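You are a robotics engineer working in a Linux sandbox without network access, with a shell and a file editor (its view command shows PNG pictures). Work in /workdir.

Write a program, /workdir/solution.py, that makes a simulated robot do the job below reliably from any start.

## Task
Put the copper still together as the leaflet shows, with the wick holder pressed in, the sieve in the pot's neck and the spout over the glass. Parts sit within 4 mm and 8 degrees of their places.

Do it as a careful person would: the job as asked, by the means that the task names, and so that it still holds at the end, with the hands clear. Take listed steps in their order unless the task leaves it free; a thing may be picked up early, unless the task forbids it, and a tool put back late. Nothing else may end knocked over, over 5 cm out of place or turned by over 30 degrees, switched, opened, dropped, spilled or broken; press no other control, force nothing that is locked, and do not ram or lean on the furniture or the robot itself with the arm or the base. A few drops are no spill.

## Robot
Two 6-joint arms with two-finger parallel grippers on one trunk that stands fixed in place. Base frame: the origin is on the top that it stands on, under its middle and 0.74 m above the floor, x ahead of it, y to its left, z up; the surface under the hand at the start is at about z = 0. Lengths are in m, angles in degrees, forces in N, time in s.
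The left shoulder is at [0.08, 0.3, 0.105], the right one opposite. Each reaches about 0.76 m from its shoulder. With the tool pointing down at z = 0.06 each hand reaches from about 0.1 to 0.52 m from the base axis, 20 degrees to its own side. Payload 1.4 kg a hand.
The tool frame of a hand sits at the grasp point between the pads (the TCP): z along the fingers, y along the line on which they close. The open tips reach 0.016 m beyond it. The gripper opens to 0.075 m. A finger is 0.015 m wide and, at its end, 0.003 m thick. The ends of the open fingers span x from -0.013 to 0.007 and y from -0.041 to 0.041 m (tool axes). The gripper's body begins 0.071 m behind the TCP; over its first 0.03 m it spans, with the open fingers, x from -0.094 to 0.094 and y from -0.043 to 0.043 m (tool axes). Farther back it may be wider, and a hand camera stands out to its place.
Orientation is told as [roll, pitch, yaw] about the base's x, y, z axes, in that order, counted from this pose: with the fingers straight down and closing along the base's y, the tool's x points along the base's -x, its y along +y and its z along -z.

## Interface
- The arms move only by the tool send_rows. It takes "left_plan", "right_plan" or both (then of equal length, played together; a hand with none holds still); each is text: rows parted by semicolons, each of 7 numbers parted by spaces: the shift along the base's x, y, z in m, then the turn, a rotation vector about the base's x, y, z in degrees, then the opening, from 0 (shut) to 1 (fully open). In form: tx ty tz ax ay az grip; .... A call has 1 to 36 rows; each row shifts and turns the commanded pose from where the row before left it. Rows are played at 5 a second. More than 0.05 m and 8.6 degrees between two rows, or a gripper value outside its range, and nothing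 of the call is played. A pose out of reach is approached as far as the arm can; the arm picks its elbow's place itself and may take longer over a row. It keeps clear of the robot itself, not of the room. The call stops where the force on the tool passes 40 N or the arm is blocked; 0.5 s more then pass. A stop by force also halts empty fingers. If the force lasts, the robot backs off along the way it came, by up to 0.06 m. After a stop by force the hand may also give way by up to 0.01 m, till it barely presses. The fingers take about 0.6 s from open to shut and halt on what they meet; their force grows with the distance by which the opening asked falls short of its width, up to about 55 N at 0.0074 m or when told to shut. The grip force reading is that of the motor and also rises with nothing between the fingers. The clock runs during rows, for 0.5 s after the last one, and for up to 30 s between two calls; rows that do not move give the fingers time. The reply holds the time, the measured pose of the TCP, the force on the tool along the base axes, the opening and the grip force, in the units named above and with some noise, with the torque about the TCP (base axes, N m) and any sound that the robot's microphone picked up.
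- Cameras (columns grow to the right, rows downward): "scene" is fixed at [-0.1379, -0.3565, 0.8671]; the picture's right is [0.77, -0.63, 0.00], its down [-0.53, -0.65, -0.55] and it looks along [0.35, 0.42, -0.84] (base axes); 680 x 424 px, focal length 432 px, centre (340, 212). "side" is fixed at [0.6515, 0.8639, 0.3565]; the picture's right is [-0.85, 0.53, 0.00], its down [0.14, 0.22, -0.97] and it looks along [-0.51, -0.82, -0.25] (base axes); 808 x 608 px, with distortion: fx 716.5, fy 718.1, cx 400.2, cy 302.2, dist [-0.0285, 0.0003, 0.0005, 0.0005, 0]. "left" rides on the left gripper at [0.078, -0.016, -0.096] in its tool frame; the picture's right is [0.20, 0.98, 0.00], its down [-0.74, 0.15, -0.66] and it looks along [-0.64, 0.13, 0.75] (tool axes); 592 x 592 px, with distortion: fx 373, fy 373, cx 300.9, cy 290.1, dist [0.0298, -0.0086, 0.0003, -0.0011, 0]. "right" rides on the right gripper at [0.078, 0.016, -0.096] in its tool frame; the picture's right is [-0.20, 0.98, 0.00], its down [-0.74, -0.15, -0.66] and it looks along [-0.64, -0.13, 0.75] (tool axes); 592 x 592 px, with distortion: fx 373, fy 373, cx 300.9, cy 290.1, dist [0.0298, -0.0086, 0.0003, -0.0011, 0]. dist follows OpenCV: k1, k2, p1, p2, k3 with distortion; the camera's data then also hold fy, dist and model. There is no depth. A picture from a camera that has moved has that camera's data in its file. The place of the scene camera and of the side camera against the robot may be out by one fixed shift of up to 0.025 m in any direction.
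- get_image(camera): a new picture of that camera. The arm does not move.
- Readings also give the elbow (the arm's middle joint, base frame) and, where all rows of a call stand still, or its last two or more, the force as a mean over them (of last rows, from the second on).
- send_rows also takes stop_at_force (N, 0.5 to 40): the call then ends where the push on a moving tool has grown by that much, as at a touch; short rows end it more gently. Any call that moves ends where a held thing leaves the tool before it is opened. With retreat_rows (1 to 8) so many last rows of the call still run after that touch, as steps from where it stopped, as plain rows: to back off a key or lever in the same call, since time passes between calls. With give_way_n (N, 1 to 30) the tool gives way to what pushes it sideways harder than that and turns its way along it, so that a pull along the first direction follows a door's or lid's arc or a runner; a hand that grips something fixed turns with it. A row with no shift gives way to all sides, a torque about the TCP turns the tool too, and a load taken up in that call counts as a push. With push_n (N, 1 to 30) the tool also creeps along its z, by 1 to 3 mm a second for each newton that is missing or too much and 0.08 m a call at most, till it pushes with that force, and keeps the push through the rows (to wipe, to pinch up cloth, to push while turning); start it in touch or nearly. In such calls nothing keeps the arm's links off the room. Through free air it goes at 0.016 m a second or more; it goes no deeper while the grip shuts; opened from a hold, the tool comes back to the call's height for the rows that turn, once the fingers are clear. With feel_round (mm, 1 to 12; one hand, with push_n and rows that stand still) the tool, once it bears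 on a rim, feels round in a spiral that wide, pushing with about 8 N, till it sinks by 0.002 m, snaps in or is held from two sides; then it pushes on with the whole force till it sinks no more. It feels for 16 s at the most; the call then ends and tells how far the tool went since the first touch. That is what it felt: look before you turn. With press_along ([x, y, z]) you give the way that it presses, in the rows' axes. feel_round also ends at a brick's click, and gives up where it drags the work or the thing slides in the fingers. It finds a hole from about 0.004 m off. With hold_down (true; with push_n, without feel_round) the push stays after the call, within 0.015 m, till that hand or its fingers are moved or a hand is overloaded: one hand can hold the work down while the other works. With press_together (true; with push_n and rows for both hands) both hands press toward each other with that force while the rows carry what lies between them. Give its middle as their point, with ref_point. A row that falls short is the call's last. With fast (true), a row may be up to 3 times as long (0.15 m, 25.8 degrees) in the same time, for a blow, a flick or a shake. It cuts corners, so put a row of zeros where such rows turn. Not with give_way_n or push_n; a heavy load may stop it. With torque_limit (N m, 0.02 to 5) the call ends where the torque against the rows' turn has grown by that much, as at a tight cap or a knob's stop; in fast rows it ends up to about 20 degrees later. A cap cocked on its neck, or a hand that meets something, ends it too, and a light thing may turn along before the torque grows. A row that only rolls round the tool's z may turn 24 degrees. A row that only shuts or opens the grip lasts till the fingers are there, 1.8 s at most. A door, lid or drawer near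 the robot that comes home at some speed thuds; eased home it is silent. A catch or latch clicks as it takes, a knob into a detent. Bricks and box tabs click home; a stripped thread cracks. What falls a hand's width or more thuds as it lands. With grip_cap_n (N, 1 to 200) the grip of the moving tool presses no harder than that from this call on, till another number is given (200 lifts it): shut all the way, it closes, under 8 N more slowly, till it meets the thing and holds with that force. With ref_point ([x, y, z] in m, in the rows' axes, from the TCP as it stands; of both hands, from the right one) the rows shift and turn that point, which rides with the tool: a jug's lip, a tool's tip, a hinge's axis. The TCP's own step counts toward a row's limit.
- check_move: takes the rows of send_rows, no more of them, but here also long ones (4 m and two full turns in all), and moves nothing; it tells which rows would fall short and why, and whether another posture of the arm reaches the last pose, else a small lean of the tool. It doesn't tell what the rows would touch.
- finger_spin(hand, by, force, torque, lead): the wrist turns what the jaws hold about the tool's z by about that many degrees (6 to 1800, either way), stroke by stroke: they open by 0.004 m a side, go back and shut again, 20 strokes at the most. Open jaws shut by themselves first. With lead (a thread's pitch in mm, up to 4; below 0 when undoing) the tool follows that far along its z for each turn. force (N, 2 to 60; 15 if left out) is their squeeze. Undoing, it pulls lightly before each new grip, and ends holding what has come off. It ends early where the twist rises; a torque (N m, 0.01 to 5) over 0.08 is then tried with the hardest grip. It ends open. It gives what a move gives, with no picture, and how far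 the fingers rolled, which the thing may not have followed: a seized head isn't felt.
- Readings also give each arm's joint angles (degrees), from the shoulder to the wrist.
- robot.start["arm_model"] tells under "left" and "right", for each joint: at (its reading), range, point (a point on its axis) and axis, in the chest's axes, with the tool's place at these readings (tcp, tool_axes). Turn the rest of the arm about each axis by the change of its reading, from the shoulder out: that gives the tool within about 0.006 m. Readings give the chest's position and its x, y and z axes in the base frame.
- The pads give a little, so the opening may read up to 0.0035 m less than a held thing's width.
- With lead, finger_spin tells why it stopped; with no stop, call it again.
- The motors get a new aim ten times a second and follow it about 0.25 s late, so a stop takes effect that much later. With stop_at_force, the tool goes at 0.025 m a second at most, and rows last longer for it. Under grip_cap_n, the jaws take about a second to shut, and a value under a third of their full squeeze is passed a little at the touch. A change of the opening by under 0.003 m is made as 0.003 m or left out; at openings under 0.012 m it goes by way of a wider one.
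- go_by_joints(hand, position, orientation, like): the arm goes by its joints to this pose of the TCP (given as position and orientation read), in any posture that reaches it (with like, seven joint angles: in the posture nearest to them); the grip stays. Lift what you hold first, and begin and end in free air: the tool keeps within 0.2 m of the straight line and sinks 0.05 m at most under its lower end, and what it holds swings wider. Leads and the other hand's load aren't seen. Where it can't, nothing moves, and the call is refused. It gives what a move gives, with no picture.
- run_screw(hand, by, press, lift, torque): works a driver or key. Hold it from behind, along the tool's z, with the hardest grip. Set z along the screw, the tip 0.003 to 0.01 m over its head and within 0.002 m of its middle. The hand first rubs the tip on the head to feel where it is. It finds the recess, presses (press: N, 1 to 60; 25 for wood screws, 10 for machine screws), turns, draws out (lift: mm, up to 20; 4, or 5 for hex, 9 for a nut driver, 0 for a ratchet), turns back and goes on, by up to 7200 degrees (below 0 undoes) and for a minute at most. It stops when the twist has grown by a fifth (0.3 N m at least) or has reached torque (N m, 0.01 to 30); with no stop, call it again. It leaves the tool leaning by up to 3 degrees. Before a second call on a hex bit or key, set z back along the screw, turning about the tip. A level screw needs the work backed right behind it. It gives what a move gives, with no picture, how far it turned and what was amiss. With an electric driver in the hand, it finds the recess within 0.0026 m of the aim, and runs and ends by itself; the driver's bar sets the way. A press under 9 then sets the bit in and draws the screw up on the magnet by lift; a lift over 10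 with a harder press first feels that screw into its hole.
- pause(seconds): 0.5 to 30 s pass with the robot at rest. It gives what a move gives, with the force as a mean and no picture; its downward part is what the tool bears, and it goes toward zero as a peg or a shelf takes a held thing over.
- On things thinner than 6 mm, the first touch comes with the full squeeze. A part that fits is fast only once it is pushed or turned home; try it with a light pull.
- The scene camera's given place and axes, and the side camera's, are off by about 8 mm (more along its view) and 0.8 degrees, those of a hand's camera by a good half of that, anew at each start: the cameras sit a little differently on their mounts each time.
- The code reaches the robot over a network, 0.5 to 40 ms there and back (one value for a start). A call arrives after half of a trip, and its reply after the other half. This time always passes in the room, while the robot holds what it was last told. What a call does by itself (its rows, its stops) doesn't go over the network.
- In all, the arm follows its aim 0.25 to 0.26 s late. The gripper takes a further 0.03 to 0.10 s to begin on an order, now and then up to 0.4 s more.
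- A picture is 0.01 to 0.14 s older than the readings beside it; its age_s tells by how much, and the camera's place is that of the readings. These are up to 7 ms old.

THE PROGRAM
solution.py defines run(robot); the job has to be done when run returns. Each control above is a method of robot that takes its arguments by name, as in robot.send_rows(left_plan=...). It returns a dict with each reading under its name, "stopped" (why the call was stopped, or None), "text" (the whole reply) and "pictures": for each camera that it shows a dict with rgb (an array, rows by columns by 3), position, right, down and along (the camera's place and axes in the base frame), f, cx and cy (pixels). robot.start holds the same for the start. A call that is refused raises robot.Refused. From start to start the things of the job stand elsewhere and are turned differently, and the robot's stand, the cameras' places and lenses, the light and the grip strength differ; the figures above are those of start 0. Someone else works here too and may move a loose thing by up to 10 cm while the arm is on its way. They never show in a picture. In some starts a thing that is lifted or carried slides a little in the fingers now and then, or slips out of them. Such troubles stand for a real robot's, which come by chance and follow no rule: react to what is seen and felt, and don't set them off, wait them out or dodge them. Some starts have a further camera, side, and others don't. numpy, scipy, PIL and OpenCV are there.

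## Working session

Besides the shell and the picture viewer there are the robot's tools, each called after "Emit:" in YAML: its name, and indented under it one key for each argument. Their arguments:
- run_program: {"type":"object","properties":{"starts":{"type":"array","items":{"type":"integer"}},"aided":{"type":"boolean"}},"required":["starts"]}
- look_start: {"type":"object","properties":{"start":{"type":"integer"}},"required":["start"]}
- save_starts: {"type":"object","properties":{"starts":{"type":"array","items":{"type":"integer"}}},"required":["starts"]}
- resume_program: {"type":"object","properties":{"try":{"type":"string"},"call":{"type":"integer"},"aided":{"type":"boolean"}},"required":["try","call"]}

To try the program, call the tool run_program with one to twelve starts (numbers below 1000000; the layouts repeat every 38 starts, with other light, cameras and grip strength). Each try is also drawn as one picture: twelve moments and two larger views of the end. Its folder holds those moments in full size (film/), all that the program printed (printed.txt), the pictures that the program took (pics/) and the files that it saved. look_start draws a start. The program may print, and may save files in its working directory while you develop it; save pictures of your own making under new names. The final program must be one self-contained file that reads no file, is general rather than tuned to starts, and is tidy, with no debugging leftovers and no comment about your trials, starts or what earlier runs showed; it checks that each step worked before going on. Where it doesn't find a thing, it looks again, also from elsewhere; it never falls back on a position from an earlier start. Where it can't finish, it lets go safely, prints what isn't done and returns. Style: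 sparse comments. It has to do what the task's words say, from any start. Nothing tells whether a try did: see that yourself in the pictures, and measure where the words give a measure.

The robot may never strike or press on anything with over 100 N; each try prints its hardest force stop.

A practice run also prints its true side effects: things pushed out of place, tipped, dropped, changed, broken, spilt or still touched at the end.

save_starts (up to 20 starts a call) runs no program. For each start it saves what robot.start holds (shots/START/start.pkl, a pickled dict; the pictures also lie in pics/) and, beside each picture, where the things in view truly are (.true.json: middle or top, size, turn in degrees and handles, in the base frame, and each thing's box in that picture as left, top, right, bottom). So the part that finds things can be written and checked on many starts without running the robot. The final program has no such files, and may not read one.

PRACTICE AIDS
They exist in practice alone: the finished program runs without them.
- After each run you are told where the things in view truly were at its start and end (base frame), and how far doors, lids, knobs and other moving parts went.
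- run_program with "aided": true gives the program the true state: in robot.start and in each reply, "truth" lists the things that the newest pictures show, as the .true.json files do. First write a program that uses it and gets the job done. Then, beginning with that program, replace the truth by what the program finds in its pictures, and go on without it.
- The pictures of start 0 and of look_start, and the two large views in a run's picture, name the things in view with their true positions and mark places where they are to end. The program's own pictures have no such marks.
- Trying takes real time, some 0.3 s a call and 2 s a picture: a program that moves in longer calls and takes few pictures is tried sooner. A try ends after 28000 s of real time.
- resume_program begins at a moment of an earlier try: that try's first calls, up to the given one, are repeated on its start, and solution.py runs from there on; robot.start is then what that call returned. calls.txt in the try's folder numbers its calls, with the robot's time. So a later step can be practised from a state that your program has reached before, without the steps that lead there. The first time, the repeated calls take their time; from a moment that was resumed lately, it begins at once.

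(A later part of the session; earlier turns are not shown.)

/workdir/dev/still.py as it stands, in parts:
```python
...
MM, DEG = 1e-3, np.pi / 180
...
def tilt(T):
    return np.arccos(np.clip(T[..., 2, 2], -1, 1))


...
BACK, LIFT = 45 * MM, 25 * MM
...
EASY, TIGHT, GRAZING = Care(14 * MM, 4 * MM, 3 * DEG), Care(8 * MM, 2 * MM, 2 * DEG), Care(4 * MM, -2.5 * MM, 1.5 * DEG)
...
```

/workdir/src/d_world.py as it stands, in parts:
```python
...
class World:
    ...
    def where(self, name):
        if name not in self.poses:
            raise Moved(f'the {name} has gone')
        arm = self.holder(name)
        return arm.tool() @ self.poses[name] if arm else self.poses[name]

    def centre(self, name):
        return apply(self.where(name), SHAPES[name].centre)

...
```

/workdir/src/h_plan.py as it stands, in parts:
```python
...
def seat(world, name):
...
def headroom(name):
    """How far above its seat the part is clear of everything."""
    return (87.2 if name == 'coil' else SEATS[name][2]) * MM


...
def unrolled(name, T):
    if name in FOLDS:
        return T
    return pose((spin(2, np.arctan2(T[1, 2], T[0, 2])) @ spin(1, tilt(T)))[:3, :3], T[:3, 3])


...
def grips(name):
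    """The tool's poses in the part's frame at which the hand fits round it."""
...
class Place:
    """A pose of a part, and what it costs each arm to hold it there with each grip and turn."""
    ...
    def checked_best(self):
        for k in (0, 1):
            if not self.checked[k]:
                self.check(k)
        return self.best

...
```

View /workdir/runs/048_start264/film.png

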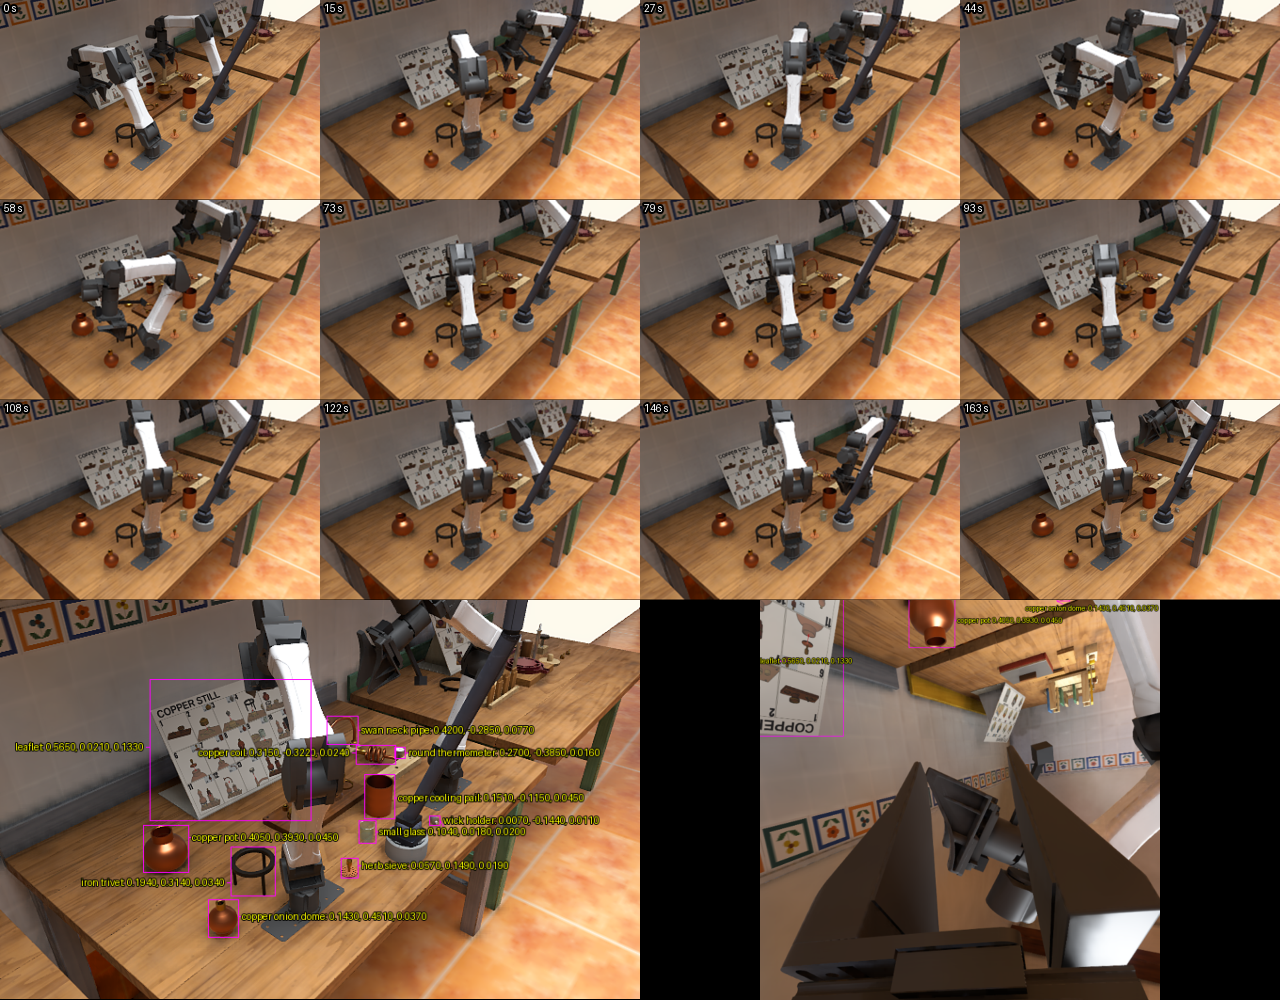

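```bash
cd /workdir; grep -v "^!! no way" runs/048_start264/log.txt | sed -n '/ADVANCE wick call 54/,/ADVANCE wick call 80/p' | cut -c1-200; grep -v "^!! no way" runs/048_start268/log.txt | sed -n '/ADVANCE pot call 172/,$p' | uniq | head -24 | cut -c1-200; cd dev; cat > t14.py <<'EOF'
from wrap import *
import wrap
def load(p):
    job=pickle.load(open(p,'rb')); return job,job.world
def table(w,name,care):
    ch=grips(name); st=Place(w,name,unrolled(name,w.where(name)),LIFT,ch,care); pre=np.isfinite(st.best).sum(1); st.checked_best()
    se=Place(w,name,seat(w,name),headroom(name)+.015,ch,care); pre2=np.isfinite(se.best).sum(1); se.checked_best()
    print(care.play,'start',pre,np.isfinite(st.best).sum(1),st.best.min(1),'seat',pre2,np.isfinite(se.best).sum(1),se.best.min(1))
if __name__=='__main__':
  for p,name in(('../runs/048_start264/snaps/0080_wick.pkl','wick'),('../runs/048_start268/snaps/0203_pot.pkl','pot'),('../runs/048_start268/snaps/0182_pot.pkl','pot')):
    job,w=load(p); print(p,w.centre(name)*1e3,tilt(w.where(name))/DEG,w.where('board')[:3,3],{h:len(v) for h,v in w.shunned.items()})
    for care in(EASY,TIGHT,GRAZING): table(w,name,care)
EOF
python3 t14.py
```

```text
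ADVANCE wick call 54 t 98 cpu 14
  plan wick right w 28 gap 42 d 12 lay lean 38 22 7.0s
  pick wick 
  pic 23 c57 r 0.5s burn:0.00/0 wick:0.69/1338 | burn[-7.9 -3.3 -0. ]/0.0(0.0) wick[-10.8  -6.2  -0.4]/88.3(90.0)
  pic 24 c59 r 0.6s leaf:0.47/4895 burn:0.00/0 wick:0.71/2823 | burn[-7.9 -3.3 -0. ]/0.0(0.0) wick[-10.6  -6.1  -0.3]/88.4(90.0)
  pic 25 c63 r 0.6s leaf:0.26/2071 burn:0.00/0 wick:0.67/4015 | burn[-7.9 -3.3 -0. ]/0.0(0.0) wick[-10.5  -6.1  -0.3]/88.6(90.0)
  pic 26 c72 r 0.5s leaf:0.15/6000 burn:0.00/0 wick:0.67/3963 | burn[-7.9 -3.3 -0. ]/0.0(0.0) wick[-8.6 -6.4 -0.2]/88.6(89.0)
ADVANCE wick call 72 t 129 cpu 23
  plan wick right w 28 gap 42 d 0 lay lean None 23 7.0s
  lay wick 
  pic 27 c75 r 0.6s burn:0.00/0 wick:0.70/3916 | burn[-7.9 -3.3 -0. ]/0.0(0.0) wick[-8.   0.  -1.1]/90.6(92.0)
  release right 
  pic 28 c80 r 0.7s burn:0.28/158 triv:0.15/258 wick:0.75/2556 | burn[-7.8 -3.2 -0. ]/0.0(0.0) wick[-5.2  4.5 -6.2]/90.6(90.0)
ADVANCE wick call 80 t 155 cpu 33
ADVANCE pot call 172 t 282 cpu 41
  plan pot left w 48 gap 62 d 0 lay lean None 37 0.2s
  lay pot 
  pic 59 c177 l 0.6s pot:0.93/61918 | triv[ 1.3 -1.  -0.1]/0.1(0.0) pot[ 0.7 -3.6 -0.4]/1.5(2.0)
  release left 
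  pic 60 c182 l 0.4s pot:0.95/40508 | triv[ 1.4 -1.  -0.1]/0.1(0.0) pot[ 0.8 -3.6 -0.8]/0.3(0.0)
ADVANCE pot call 182 t 310 cpu 44
  plan pot right w 48 gap 62 d 6 seat lean 52 52 0.1s
  pick pot 
  pic 61 c185 r 0.8s colu:0.39/937 triv:0.00/0 pot:0.97/23261 | triv[ 1.4 -1.  -0.1]/0.1(0.0) pot[ 0.3 -2.  -0. ]/0.2(0.0)
  pic 62 c187 r 0.7s boar:0.11/8341 pipe:0.46/4656 triv:0.00/0 pot:0.51/46346 pail:0.37/1389 | triv[ 1.4 -1.  -0.1]/0.1(0.0) pot[22.3 32.  -0. ]/0.2(0.0)
  pic 63 c191 r 0.7s boar:0.08/3532 pipe:0.25/6443 triv:0.00/0 pot:0.54/73067 | triv[ 1.4 -1.  -0.1]/0.1(0.0) pot[ 9.3 27.  -8. ]/0.2(15.0)
!! the fingers missed the pot
ADVANCE pot call 201 t 339 cpu 47
  pic 64 c203 r 0.7s triv:0.55/76 pot:0.75/31356 | triv[ 1.4 -1.  -0.1]/0.1(0.0) pot[ -1.8   6.6 -11.8]/5.9(0.0)
ADVANCE pot call 203 t 343 cpu 48
ADVANCE pot call 203 t 343 cpu 49
ADVANCE pot call 203 t 343 cpu 50
!! gave up on the pot
!! not in place: pot, sieve, column, dome, glass, pail, coil, pipe, thermometer
../runs/048_start264/snaps/0080_wick.pkl [   1.8 -139.5    4.8] 90.60971772553377 [ 0.3  0.1 -0. ] {'left': 0, 'right': 0}
0.014 start [0 0] [0 0] [inf inf] seat [93 97] [53 53] [0.4 0.8]
0.008 start [0 0] [0 0] [inf inf] seat [94 97] [54 54] [0.7 1.2]
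0.004 start [0 0] [0 0] [inf inf] seat [95 97] [55 55] [1.1 1.7]
../runs/048_start268/snaps/0203_pot.pkl [ 235.2 -102.5   33.2] 5.910594050465287 [ 0.2  0.3 -0. ] {'left': 0, 'right': 1}
0.014 start [0 0] [0 0] [inf inf] seat [ 0 22] [ 0 19] [inf 1.3]
0.008 start [0 0] [0 0] [inf inf] seat [ 0 22] [ 0 19] [inf 1.3]
0.004 start [0 0] [0 0] [inf inf] seat [ 0 22] [ 0 21] [inf 1.3]
../runs/048_start268/snaps/0182_pot.pkl [224.8 -85.7  44.2] 0.33430293789470417 [ 0.2  0.3 -0. ] {'left': 0, 'right': 0}
0.014 start [41 43] [35 37] [0.7 0.3] seat [ 0 22] [ 0 19] [inf 1.3]
0.008 start [43 43] [37 37] [0.7 0.3] seat [ 0 22] [ 0 19] [inf 1.3]
0.004 start [43 43] [37 37] [0.7 0.3] seat [ 0 22] [ 0 21] [inf 1.3]
```

```bash
cd /workdir; ls; wc -l src/*.py; ps aux | grep -i python | head; ls -la data | head -30
```

```text
build.py
data
dev
pics
runs
shots
solution.py
src
start0
tmp
   157 src/a_kin.py
   218 src/b_geom.py
    94 src/c_models.py
   400 src/d_world.py
   142 src/e_motion.py
    68 src/f_net.py
   548 src/g_sight.py
   393 src/h_plan.py
   484 src/i_job.py
  2504 total
agent    17223  0.0  0.0   4320  2784 ?        S    02:24   0:00 grep -i python
total 884776
drwxr-xr-x  4 agent agent     4096 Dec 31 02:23 .
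drwxr-xr-x 10 agent agent     4096 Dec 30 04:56 ..
-rw-r--r--  1 agent agent 13716479 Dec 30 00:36 boot.pkl
-rw-r--r--  1 agent agent  1195490 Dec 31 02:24 ema.pkl
-rw-r--r--  1 agent agent   229654 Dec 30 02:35 fit38.pkl
-rw-r--r--  1 agent agent   237115 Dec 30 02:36 fit39.pkl
-rw-r--r--  1 agent agent   235555 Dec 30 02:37 fit40.pkl
-rw-r--r--  1 agent agent   238542 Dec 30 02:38 fit41.pkl
-rw-r--r--  1 agent agent   239530 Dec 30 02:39 fit42.pkl
-rw-r--r--  1 agent agent   219862 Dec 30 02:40 fit43.pkl
-rw-r--r--  1 agent agent   226077 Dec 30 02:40 fit44.pkl
-rw-r--r--  1 agent agent   241853 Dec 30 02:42 fit45.pkl
-rw-r--r--  1 agent agent   225894 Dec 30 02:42 fit46.pkl
-rw-r--r--  1 agent agent   238398 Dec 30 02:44 fit47.pkl
-rw-r--r--  1 agent agent   228912 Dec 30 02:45 fit48.pkl
-rw-r--r--  1 agent agent   239056 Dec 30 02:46 fit49.pkl
-rw-r--r--  1 agent agent   226782 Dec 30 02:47 fit50.pkl
-rw-r--r--  1 agent agent   231776 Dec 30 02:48 fit51.pkl
-rw-r--r--  1 agent agent   223801 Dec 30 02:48 fit52.pkl
-rw-r--r--  1 agent agent   231581 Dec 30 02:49 fit53.pkl
-rw-r--r--  1 agent agent   240313 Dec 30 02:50 fit54.pkl
-rw-r--r--  1 agent agent   220160 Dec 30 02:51 fit55.pkl
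-rw-r--r--  1 agent agent   225473 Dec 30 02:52 fit56.pkl
-rw-r--r--  1 agent agent   222513 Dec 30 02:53 fit57.pkl
-rw-r--r--  1 agent agent   233522 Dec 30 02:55 fit58.pkl
-rw-r--r--  1 agent agent   239813 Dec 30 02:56 fit59.pkl
-rw-r--r--  1 agent agent   246225 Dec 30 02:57 fit60.pkl
-rw-r--r--  1 agent agent   212103 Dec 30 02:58 fit61.pkl
-rw-r--r--  1 agent agent   219911 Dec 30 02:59 fit62.pkl
```

```bash
cd /workdir; cat src/i_job.py
```

```text
from h_plan import *


# ---------------------------------------------------------------- the job

PARKS = DEG * np.array([[turn, -20, 75, 65, 0, 0] for turn in (-70, -35, 0, 35, 70)])
LET_GO = np.r_[[1.5 * MM] * 2, 3 * MM, [2.5 * DEG] * 3]
FEET = {'trivet': LEGS, 'pail': [(0, 0, 0), (25, 0, 0)], 'pipe': [(0, 0, 81), (130, 0, 0)]}
PROBES = MM * np.array([(0, 0, 0), (0, 0, 0), (0, 0, 0), (2, 0, 0), (-2, 0, 0), (0, 2, 0), (0, -2, 0)])
# Grip forces. A hand on a thin end in its socket can lever the tower over, so it grips lightly and soon lets go.
FIRM, GLASS, LIGHT, THIN_ENDS = 200, 30, 6, ('pipe', 'thermometer')
CELLS = np.mgrid[-0.14:0.67:0.04, -0.82:0.83:0.04, 0.02:0.03].reshape(3, -1).T


def feet(name):
    return np.array(FEET.get(name, [(0, 0, 0)])) * MM


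def carrying(name):
    return GLASS if name == 'glass' else FIRM


class Job(Driver):
    def __init__(self, robot):
        super().__init__(robot, World())
        self.done, self.unloaded = [], {}
        self.unfound, self.pressed, self.stow = set(), False, False
        self.matches, self.trusted, self.let_fall = {}, set(), set()

    def play(self, arm, postures, gap=None, **options):
        stopped, name = super().play(arm, postures, gap, **options), arm.load
        if name and (arm.gap < 2 * MM or 'left the tool' in str(stopped)):
            self.drop(arm)
            raise Moved(f'the {name} has slipped out of the hand')
        return stopped

    # ------------------------------------------------------------ looking

    def look(self, arm):
        """Takes a picture in, and forgets the things that are not where they were."""
        world = self.world
        shot = self.robot.get_image(camera=arm.hand)['pictures'][arm.hand]
        sure = [name for name in FIXTURES if world.proof.get(name, 0) > 0.75]
        sight = Sight(world, arm, shot, self.done)
        self.matches = sight.absorb([name for name in (SHAPES if arm.hand in self.trusted else FIXTURES) if name not in sure])
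        for name, match in self.matches.items():
            misses, line = world.misses[name], unit(world.centre(name) - sight.eye)
            if match.score > 0.5 or world.holder(name) or name in sure:
                misses.clear()
            elif match.score < 0.15 and match.shown > 0.6 and match.area > (800 if name in self.done else 250):
                if all(line @ other < 0.9 for other in misses):
                    misses.append(line)
                if len(misses) >= (3 if name in self.done else 1 + (name in SEATS and self.seated(name, PROUD, 2))):
                    world.forget(name)
        self.done = list(takewhile(lambda name: self.seated(name, slack=2), self.done))

    def score(self, name):
        """How well the thing suited the last picture."""
        return self.matches.get(name, Match()).score

    def view(self, points, weights, spans, arms=None, unlike=()):
        """Looks at the points with the free arm that can do it best. Returns that arm, or None."""
        world = self.world
        options = [(*choose_view(world, arm, points, weights, spans, unlike, self.rng), arm)
                   for arm in arms or world.arms.values() if not arm.load]
        for worth, q, arm in sorted(options, key=lambda option: -option[0]):
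            try:
                if worth > 0:
                    self.go(arm, q, FULL)
                    self.look(arm)
                    return arm
            except Trouble as trouble:
                print(trouble)
        return None

    def shown(self, arm, points, spans):
        camera = arm.tool() @ arm.lens()
        return quality(camera, points, spans) * unhidden(self.world, arm, camera[:3, 3], points)

    def inspect(self, name, span=0.2, about=None):
        """Looks at the thing, or at what lies close about these points of it. Returns the arm that did, or None."""
        points = SHAPES[name].balls[:, :3]
        points = points[::7] if about is None else points[cKDTree(about).query(points)[0] < 0.02]
        points, ones = apply(self.world.where(name), points), np.ones(len(points))
        for stretch in np.array([1, 1.3, 1.8]) * max(span, 1.8 * SHAPES[name].radius):
            if arm := self.view(points, ones, ones * stretch, unlike=self.world.misses[name]):
                return arm
        return None

    def find(self, needed, doubted):
        """Looks over the table, and closely at whatever hints at a thing, till all are known and the doubted ones clearly."""
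        world, spans, unseen = self.world, np.array([[0.36], [0.2]]) + 0 * CELLS[:, 0], np.ones((2, len(CELLS)))

        def around(point, width):
            return np.exp(-(norm((CELLS - point)[:, :2]) / width) ** 2)

        for count in range(90):
            for name in PARTS[len(self.done):][:count in (0, 8, 30)]:
                if name in world.last_seen and name not in world.poses and 'board' in world.poses:
                    self.try_seat(name)
            missing = [name for name in SHAPES if name not in world.poses]
            if count == 50:
                self.unfound.update(missing)
            missing = [name for name in missing if name in needed or name not in self.unfound]
            hints = sum(around(world.centre(name), 0.03) for name in doubted if world.proof.get(name, 1) < 0.55) * unseen[1]
            if not missing and (hints.max() < 0.1 or count > 50):
                return
            hints += sum(around(world.clues[name], 0.03) for name in missing if name in world.clues) * unseen[1]
            likely = sum(0.03 + around(apply(world.last_seen[name], SHAPES[name].centre), 0.15) if name in world.last_seen else 1
                         for name in missing)
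            weights = unseen * [[1], [0.04]] * likely * world.on_table(CELLS) + [[0], [25]] * hints
            weights *= world.gaps(CELLS, 0, PARTS, table=False) > -5 * MM
            some = weights > 1e-4 * weights.max()
            arm = self.view(CELLS[some.nonzero()[1]], weights[some], spans[some]) if some.any() else None
            if arm:
                unseen *= 1 - 0.85 * self.shown(arm, CELLS + 0.015 * UP, spans)
            unseen *= np.where(weights == weights.max(), 0.8, 1)
        raise Lost(f'cannot find the {" and the ".join(missing)}')

    def try_seat(self, name):
        """Looks whether a part that was lost is in its seat after all."""
        world, last_seen = self.world, self.world.last_seen[name]
        world.put(name, seat(world, name), 3 * LET_GO)
        if not (self.inspect(name) and self.score(name) > 0.5) and name in world.poses:
            world.forget(name)
        world.last_seen[name] = last_seen

    def seek_spout(self):
        """Looks at the pail from all sides. A spout that stays hidden is taken to be where no picture reached."""
        world = self.world
        turned = world.where('pail') @ spin(2, np.arange(0, 360, 15) * DEG)
        points = apply(turned, SHAPES['pail'].solids[1].path[1:2])[:, 0]
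        unseen, spans = 0.01 + (world.gaps(points, 0, ['pail']) > 0), np.full(len(points), 0.24)
        for _ in range(4):
            if arm := self.view(points, unseen ** 3, spans):
                unseen *= 1 - 0.9 * self.shown(arm, points, spans)
            if world.spout_seen or 'pail' not in world.poses:
                return
        way = apply(inv(world.where('pail')), unseen ** 3 @ points / (unseen ** 3).sum())
        world.poses['pail'] = world.poses['pail'] @ spin(2, np.arctan2(way[1], way[0]))

    def watch(self, arm, doubt=0.25):
        """Looks at how the load lies in the hand. Returns whether that could be told."""
        for scale in (1, 8):
            self.world.shake(arm.load, wobble(self.world.poses[arm.load], arm.tool(), scale * doubt))
            self.look(arm)
            if self.score(arm.load) > 0.55:
                break
        return self.score(arm.load) > 0.45

    def calibrate(self, arm):
        """Looks at the board till it is clear how the hand truly points."""
        world, good = self.world, 0
        for _ in range(12):
            points = CELLS[norm(CELLS - [0.33, 0, 0]) < 0.25]
            if 'board' in world.poses:
                points = apply(world.poses['board'], SHAPES['board'].balls[:, :3])
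            weights = self.rng.random(len(points)) ** 4
            if self.view(points, weights, np.full(len(points), 0.4 - 0.08 * good), [arm]):
                match = self.matches.get('board', Match())
                good += match.score > 0.75 and match.area > 10000
            if good == 2:
                break
        self.trusted.add(arm.hand)

    # ------------------------------------------------------------ single moves

    def make_way(self, arm, postures):
        """Parks the other arm clear of these postures."""
        other = self.world.other(arm)
        points, radii = arm.balls(postures, FULL)
        spots, sizes = other.balls(PARKS, FULL)
        worth = np.minimum([separation(points, radii, spot, sizes).min() for spot in spots], 0.12)
        worth += 3 * self.world.clearance(other, PARKS, FULL, alone=True) - 0.03 * travel(PARKS, other.q)
        if travel(PARKS[worth.argmax()], other.q) > 0.02:
            self.go(other, PARKS[worth.argmax()])

    def withdraw(self, arm, gap):
        self.grip(arm, gap)
        self.reach(arm, arm.tool() @ shift(-BACK * UP), 0.25, grip_cap_n=FIRM)

    def pick(self, name, move):
        """Takes the part up, or from the other hand, unless it turns out to lie elsewhere."""
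        world, arm, giver = self.world, move.arm, self.world.holder(name)
        planned = move.leave @ world.poses[name] if giver else world.poses[name]
        grip, socketed = inv(planned) @ move.take, name in THIN_ENDS and self.seated(name, slack=5)

        def target(back):
            T = world.where(name)
            T = turned_like(name, T, planned) @ grip
            if apart(move.take, T) > 7 * MM:
                raise Moved(f'the {name} lies elsewhere')
            return T @ shift(-back * UP)

        q = arm.solve(move.take @ shift(-np.array([0.12, 0.095, 0.07, BACK])[:, None] * UP))
        if giver:
            self.make_way(giver, giver.solve(move.leave[None]))
            self.go(giver, giver.solve(move.leave))
            self.settle(giver, move.leave, [PADS], 2 * MM)
            self.watch(giver)
        else:
            self.make_way(arm, q)
        for outlook in q[:3][(room(q[:3]) > 2 * DEG) & (world.clearance(arm, q[:3], FULL) > 0.015)][:1]:
            self.go(arm, outlook, FULL)
            self.look(arm)
        self.go(arm, arm.solve(target(BACK)), move.gap)
        self.look(arm)
        way = arm.solve(np.array([target(0), target(BACK / 2)]))
        if world.clearance(arm, way, move.gap, [name], alone=True, tips=2.5).min() < -4 * MM:
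            raise Trouble(f'something is in the way of the {name}')
        self.settle(arm, target(BACK - 5 * MM), np.zeros((1, 3)), 1.5 * MM)
        try:
            self.reach(arm, target(6 * MM), 0.2)
            self.look(arm)
            self.settle(arm, target(0), [move.depth * UP], 0.9 * MM)
            self.grip(arm, 0, grip_cap_n=LIGHT if socketed else carrying(name))
            if arm.gap < 2 * MM or abs(arm.gap + MM - move.width) > (8 if name == 'wick' else 5) * MM:
                world.loosen(name, 3 * LET_GO)
                world.proof[name] = 0
                raise Trouble(f'the fingers missed the {name}')
        except Trouble:
            self.withdraw(arm, move.gap)
            raise
        if giver:
            self.load(arm, self.unload(giver))
            self.withdraw(giver, opening(giver.gap + MM, TIGHT))
            self.watch(arm, 1)
        else:
            taken, world.rested[name] = arm.tool(), world.poses[name]
            self.load(arm, name)
            self.reach(arm, shift(LIFT * UP) @ taken, 0.15)
            if socketed:
                self.grip(arm, 0, grip_cap_n=FIRM)
            if not self.watch(arm):
                self.reach(arm, taken, 0.1, free=False)
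                self.release(arm, move.gap)
                raise Trouble(f'the {name} is not held well')

    def load(self, arm, name):
        T = inv(arm.tool()) @ self.world.where(name)
        self.world.put(name, T, np.repeat([0.5 * MM, 0.3 * DEG], 3), 1)
        self.world.shake(name, about_pads(T, np.diag([0, 1.5 * MM, 0]), 1.5 * DEG * np.eye(3)))
        arm.load, self.unloaded[arm.hand] = name, self.friction[arm.hand].terms[:, 0].copy()
        self.friction[arm.hand].reload()

    def unload(self, arm):
        world, name = self.world, arm.load
        T, arm.load, self.stow = world.where(name), None, False
        world.put(name, T, LET_GO, 0.6)
        world.last_seen[name] = T
        self.friction[arm.hand].reload(self.unloaded[arm.hand])
        return name

    def release(self, arm, gap, fall=0.0):
        name = self.unload(arm)
        self.world.poses[name] = shift(-fall * UP) @ self.world.poses[name]
        self.world.loosen(name, [fall / 2, 0, 0, 0])
        self.withdraw(arm, gap)
        self.look(arm)

    def drop(self, arm):
        """The load is gone: into its seat if it was just above it, or else who knows where."""
        world, name = self.world, self.unload(arm)
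        above = earlier(name) == self.done and norm((world.where(name) - seat(world, name))[:2, 3]) < 0.015
        world.forget(name)
        if above:
            self.reach(arm, arm.tool() @ shift(-BACK * UP), 0.25, grip_cap_n=FIRM)
            self.try_seat(name)

    def lay(self, name, move):
        """Puts the part down on the table."""
        world, arm = self.world, move.arm

        def target(height):
            return shift((height - lowest(name, move.leave @ world.poses[name])) * UP) @ move.leave

        self.make_way(arm, arm.solve(target(LIFT)[None]))
        self.go(arm, arm.solve(target(LIFT)))
        planned = world.poses[name]
        self.watch(arm)
        if apart(planned, world.poses[name]) > 8 * MM:
            raise Moved(f'the {name} has slid in the fingers')
        self.reach(arm, target(4 * MM), 0.2)
        self.sink(arm, target(-MM), lambda: lowest(name, world.where(name)))
        self.release(arm, move.gap)

    def insert(self, name, move):
        """Lets the part down into its seat."""
        world, arm, depth, thin = self.world, move.arm, SEATS[name][2] * MM, name in THIN_ENDS

        def target(height, aside=np.zeros(3)):
            T = turned_like(name, seat(world, name), move.leave @ world.poses[name])
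            return shift(height * UP + aside) @ T @ inv(world.poses[name])

        def hover(height, aside=np.zeros(3)):
            self.settle(arm, target(height, aside), apply(world.poses[name], feet(name)), 0.65 * MM)

        def height():
            return (apply(world.where(name), feet(name)) - apply(seat(world, name), feet(name)))[:, 2].max()

        def watch(doubt=0.25):
            self.stow = not self.watch(arm, doubt)
            if self.stow:
                raise Trouble(f'cannot tell how the {name} lies in the hand')
            if apart(move.leave, target(0)) > 12 * MM:
                raise Moved(f'the {name} has slid in the fingers')

        self.make_way(arm, arm.solve(target(headroom(name))[None]))
        self.go(arm, arm.solve(target(headroom(name) + 0.015)))
        clear, spotter = arm.tool(), None
        watch()
        try:
            if headroom(name) > depth:
                hover(headroom(name) + 4 * MM)
                watch()
            for count, aside in enumerate(PROBES):
                self.reach(arm, target(depth + (6 if thin else 4) * MM), 0.15)
                if thin and not count:
                    self.grip(arm, 0, grip_cap_n=LIGHT)
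                watch()
                if spotter:
                    self.look(spotter)
                elif count or name == 'pipe':
                    spotter = self.inspect(name, about=feet(name))
                hover(depth + 1.5 * MM, aside)
                self.sink(arm, target(max(depth - 7 * MM, -2 * MM), aside),
                          lambda: height() - max(depth - (6.3 if thin else 7) * MM, 0), 0.35 if thin else 0.05)
                world.loosen(arm.hand, ARM_DOUBT[18:])
                watch(0.5)
                if height() < max(depth - 4 * MM, 0.55 * depth):
                    break
            else:
                self.stow = True
                raise Trouble(f'the {name} does not go in')
        except Trouble:
            if arm.load:
                self.reach(arm, shift((clear - arm.tool())[2, 3] * UP) @ arm.tool(), 0.15, free=False)
                self.grip(arm, 0, grip_cap_n=carrying(name))
            raise
        if thin and name not in self.let_fall:
            self.let_fall.add(name)
        elif height() > MM:
            self.sink(arm, shift(-(height() + 2 * MM) * UP) @ arm.tool(), lambda: height() + 0.5 * MM)
        self.release(arm, move.gap, max(height(), 0) if thin else 0)

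    def press(self, name):
        """Pushes the part home with a fingertip on either side of its middle."""
        world = self.world
        arm, frame = plan_press(world, name)

        def target(height):
            if not self.seated(name, PROUD, 2):
                raise Trouble(f'the {name} is not in its seat')
            return shift(apply(world.where(name), [0, 0, COLLAR]) + height * UP) @ frame

        self.make_way(arm, arm.solve(target(BACK)[None]))
        self.go(arm, arm.solve(target(BACK)), STRADDLE)
        self.look(arm)
        self.reach(arm, target(0.012), 0.2)
        self.look(arm)
        self.settle(arm, target(2 * MM), [0.015 * UP], 0.8 * MM)
        above, idle, force, push = arm.tool(), self.force(arm), np.zeros(3), PUSH
        for _ in range(12):
            step = np.clip((force - push * UP) / 1500, -0.012, 0.012) - 0.001 * UP
            self.play(arm, arm.solve(shift(np.linspace(0, step, 4)[[1, 2, 3, 3]]) @ arm.tool(self.aimed(arm))))
            force = self.force(arm) - idle
            if 'snap' in self.reply['text']:
                push = min(push, max(force[2] + 8, 20))
            if force[2] > push - 2:
                self.pressed = True
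                break
        self.reach(arm, above, 0.1, free=False)
        self.reach(arm, shift(BACK * UP) @ above, 0.2)
        world.loosen(name, LET_GO)
        self.look(arm)
        self.pressed = self.pressed and self.seated(name)

    # ------------------------------------------------------------ the steps in their order

    def seated(self, name, proud=0.0, slack=1.0):
        world = self.world
        if not {name, 'board', SEATS[name][0], *(['coil'] if name == 'pipe' else [])} <= set(world.poses) or world.holder(name):
            return False
        if name == 'pail' and not world.spout_seen:
            return False
        T = turned_like(name, seat(world, name), world.where(name))
        marks = [CUP] if name == 'coil' else feet(name) if name in FEET else [SHAPES[name].centre]
        miss = apply(world.where(name), marks) - apply(T, marks)
        miss[:, 2] -= np.clip(miss[:, 2], 0, proud)
        play = MM * np.r_[[np.clip(SEATS[name][2] / 2, 3, 6)] * 2, 3]
        return norm(miss / play).max() < slack and norm(offset(T, world.where(name))[3:]) < 6 * DEG * slack + 10 * proud

    def accept(self, name):
        T = turned_like(name, seat(self.world, name), self.world.where(name))
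        self.world.assume(name, T, [0.5 * MM, 0.5 * MM, 0.3 * MM, *[0.012 if name == 'coil' else 0.005] * 2, 1])
        self.done.append(name)

    def advance(self, name):
        """Takes one step for the sake of this part."""
        world, proud = self.world, PROUD if name == 'wick' and not self.pressed else 0
        self.find([name, *FIXTURES], [name] if name not in world.poses or not self.seated(name, proud, 5) else [])
        if not set(earlier(name)) <= set(self.done):
            return
        if name == 'pail' and name in world.poses and not world.spout_seen and not world.holder(name):
            self.seek_spout()
        for span in (0.18, 0.24):
            if self.seated(name, proud, 5) and not (self.seated(name, proud) and self.score(name) > 0.45):
                world.loosen(name, LET_GO)
                self.inspect(name, span)
        if self.seated(name, proud) and proud:
            self.press(name)
        elif self.seated(name, slack=1.3):
            self.accept(name)
        elif name in world.poses and set(earlier(name)) <= set(self.done):
            self.shift(next_move(world, name, self.stow or (name == 'pail' and not world.spout_seen), self.rng))

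    def shift(self, move):
        """Makes the move. Where it fails, the hand is to come another way next time."""
        step, tool = (self.lay if move.lay_by else self.insert, move.leave) if move.arm.load else (self.pick, move.take)
        try:
            step(move.name, move)
        except Trouble as trouble:
            if step == self.pick or not isinstance(trouble, Moved):
                self.world.shunned[move.arm.hand].append(tool)
            raise

    def review(self):
        """Looks the finished still over; a part that is out of its seat has to be done again."""
        for name in ('pipe', 'dome', 'pail', 'trivet'):
            if name in self.done:
                self.inspect(name, 0.3)
        self.recheck()

    def recheck(self):
        """Looks from other sides at the seated parts that a picture has missed."""
        for name in PARTS * 3:
            if name in self.done and self.world.misses[name]:
                self.inspect(name)
        for name in self.done:
            self.world.misses[name].clear()

    def survey(self):
        for arm in self.world.arms.values():
            if not self.world.poses:
                self.glide(arm, [DEG * np.array([0, 15, 70, 70, 0, 0]), REST])
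        for arm in self.world.arms.values():
            self.calibrate(arm)
        self.find(FIXTURES, PARTS)

    def assemble(self):
        effort = Counter()
        while todo := [name for name in PARTS if name not in self.done]:
            effort[todo[0]] += 1
            if effort[todo[0]] > 75:
                raise Lost(f'gave up on the {todo[0]}')
            try:
                if len(self.trusted) < 2:
                    self.survey()
                self.recheck()
                self.advance(todo[0])
                if len(self.done) == len(PARTS):
                    self.review()
            except Trouble as trouble:
                print(trouble)
                effort[todo[0]] += 2

    def work(self):
        try:
            self.assemble()
        except (Trouble, Lost) as trouble:
            print(trouble)
        for arm in list(self.world.arms.values()) * 3:
            try:
                if arm.load:
                    self.shift(next_move(self.world, arm.load, True, self.rng))
                self.make_way(self.world.other(arm), self.world.other(arm).q[None])
            except Trouble as trouble:
                print(trouble)
        todo = [name for name in PARTS if name not in self.done]
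        print(f'not in place: {", ".join(todo)}' if todo else 'the still is put together')


def run(robot):
    Job(robot).work()
```

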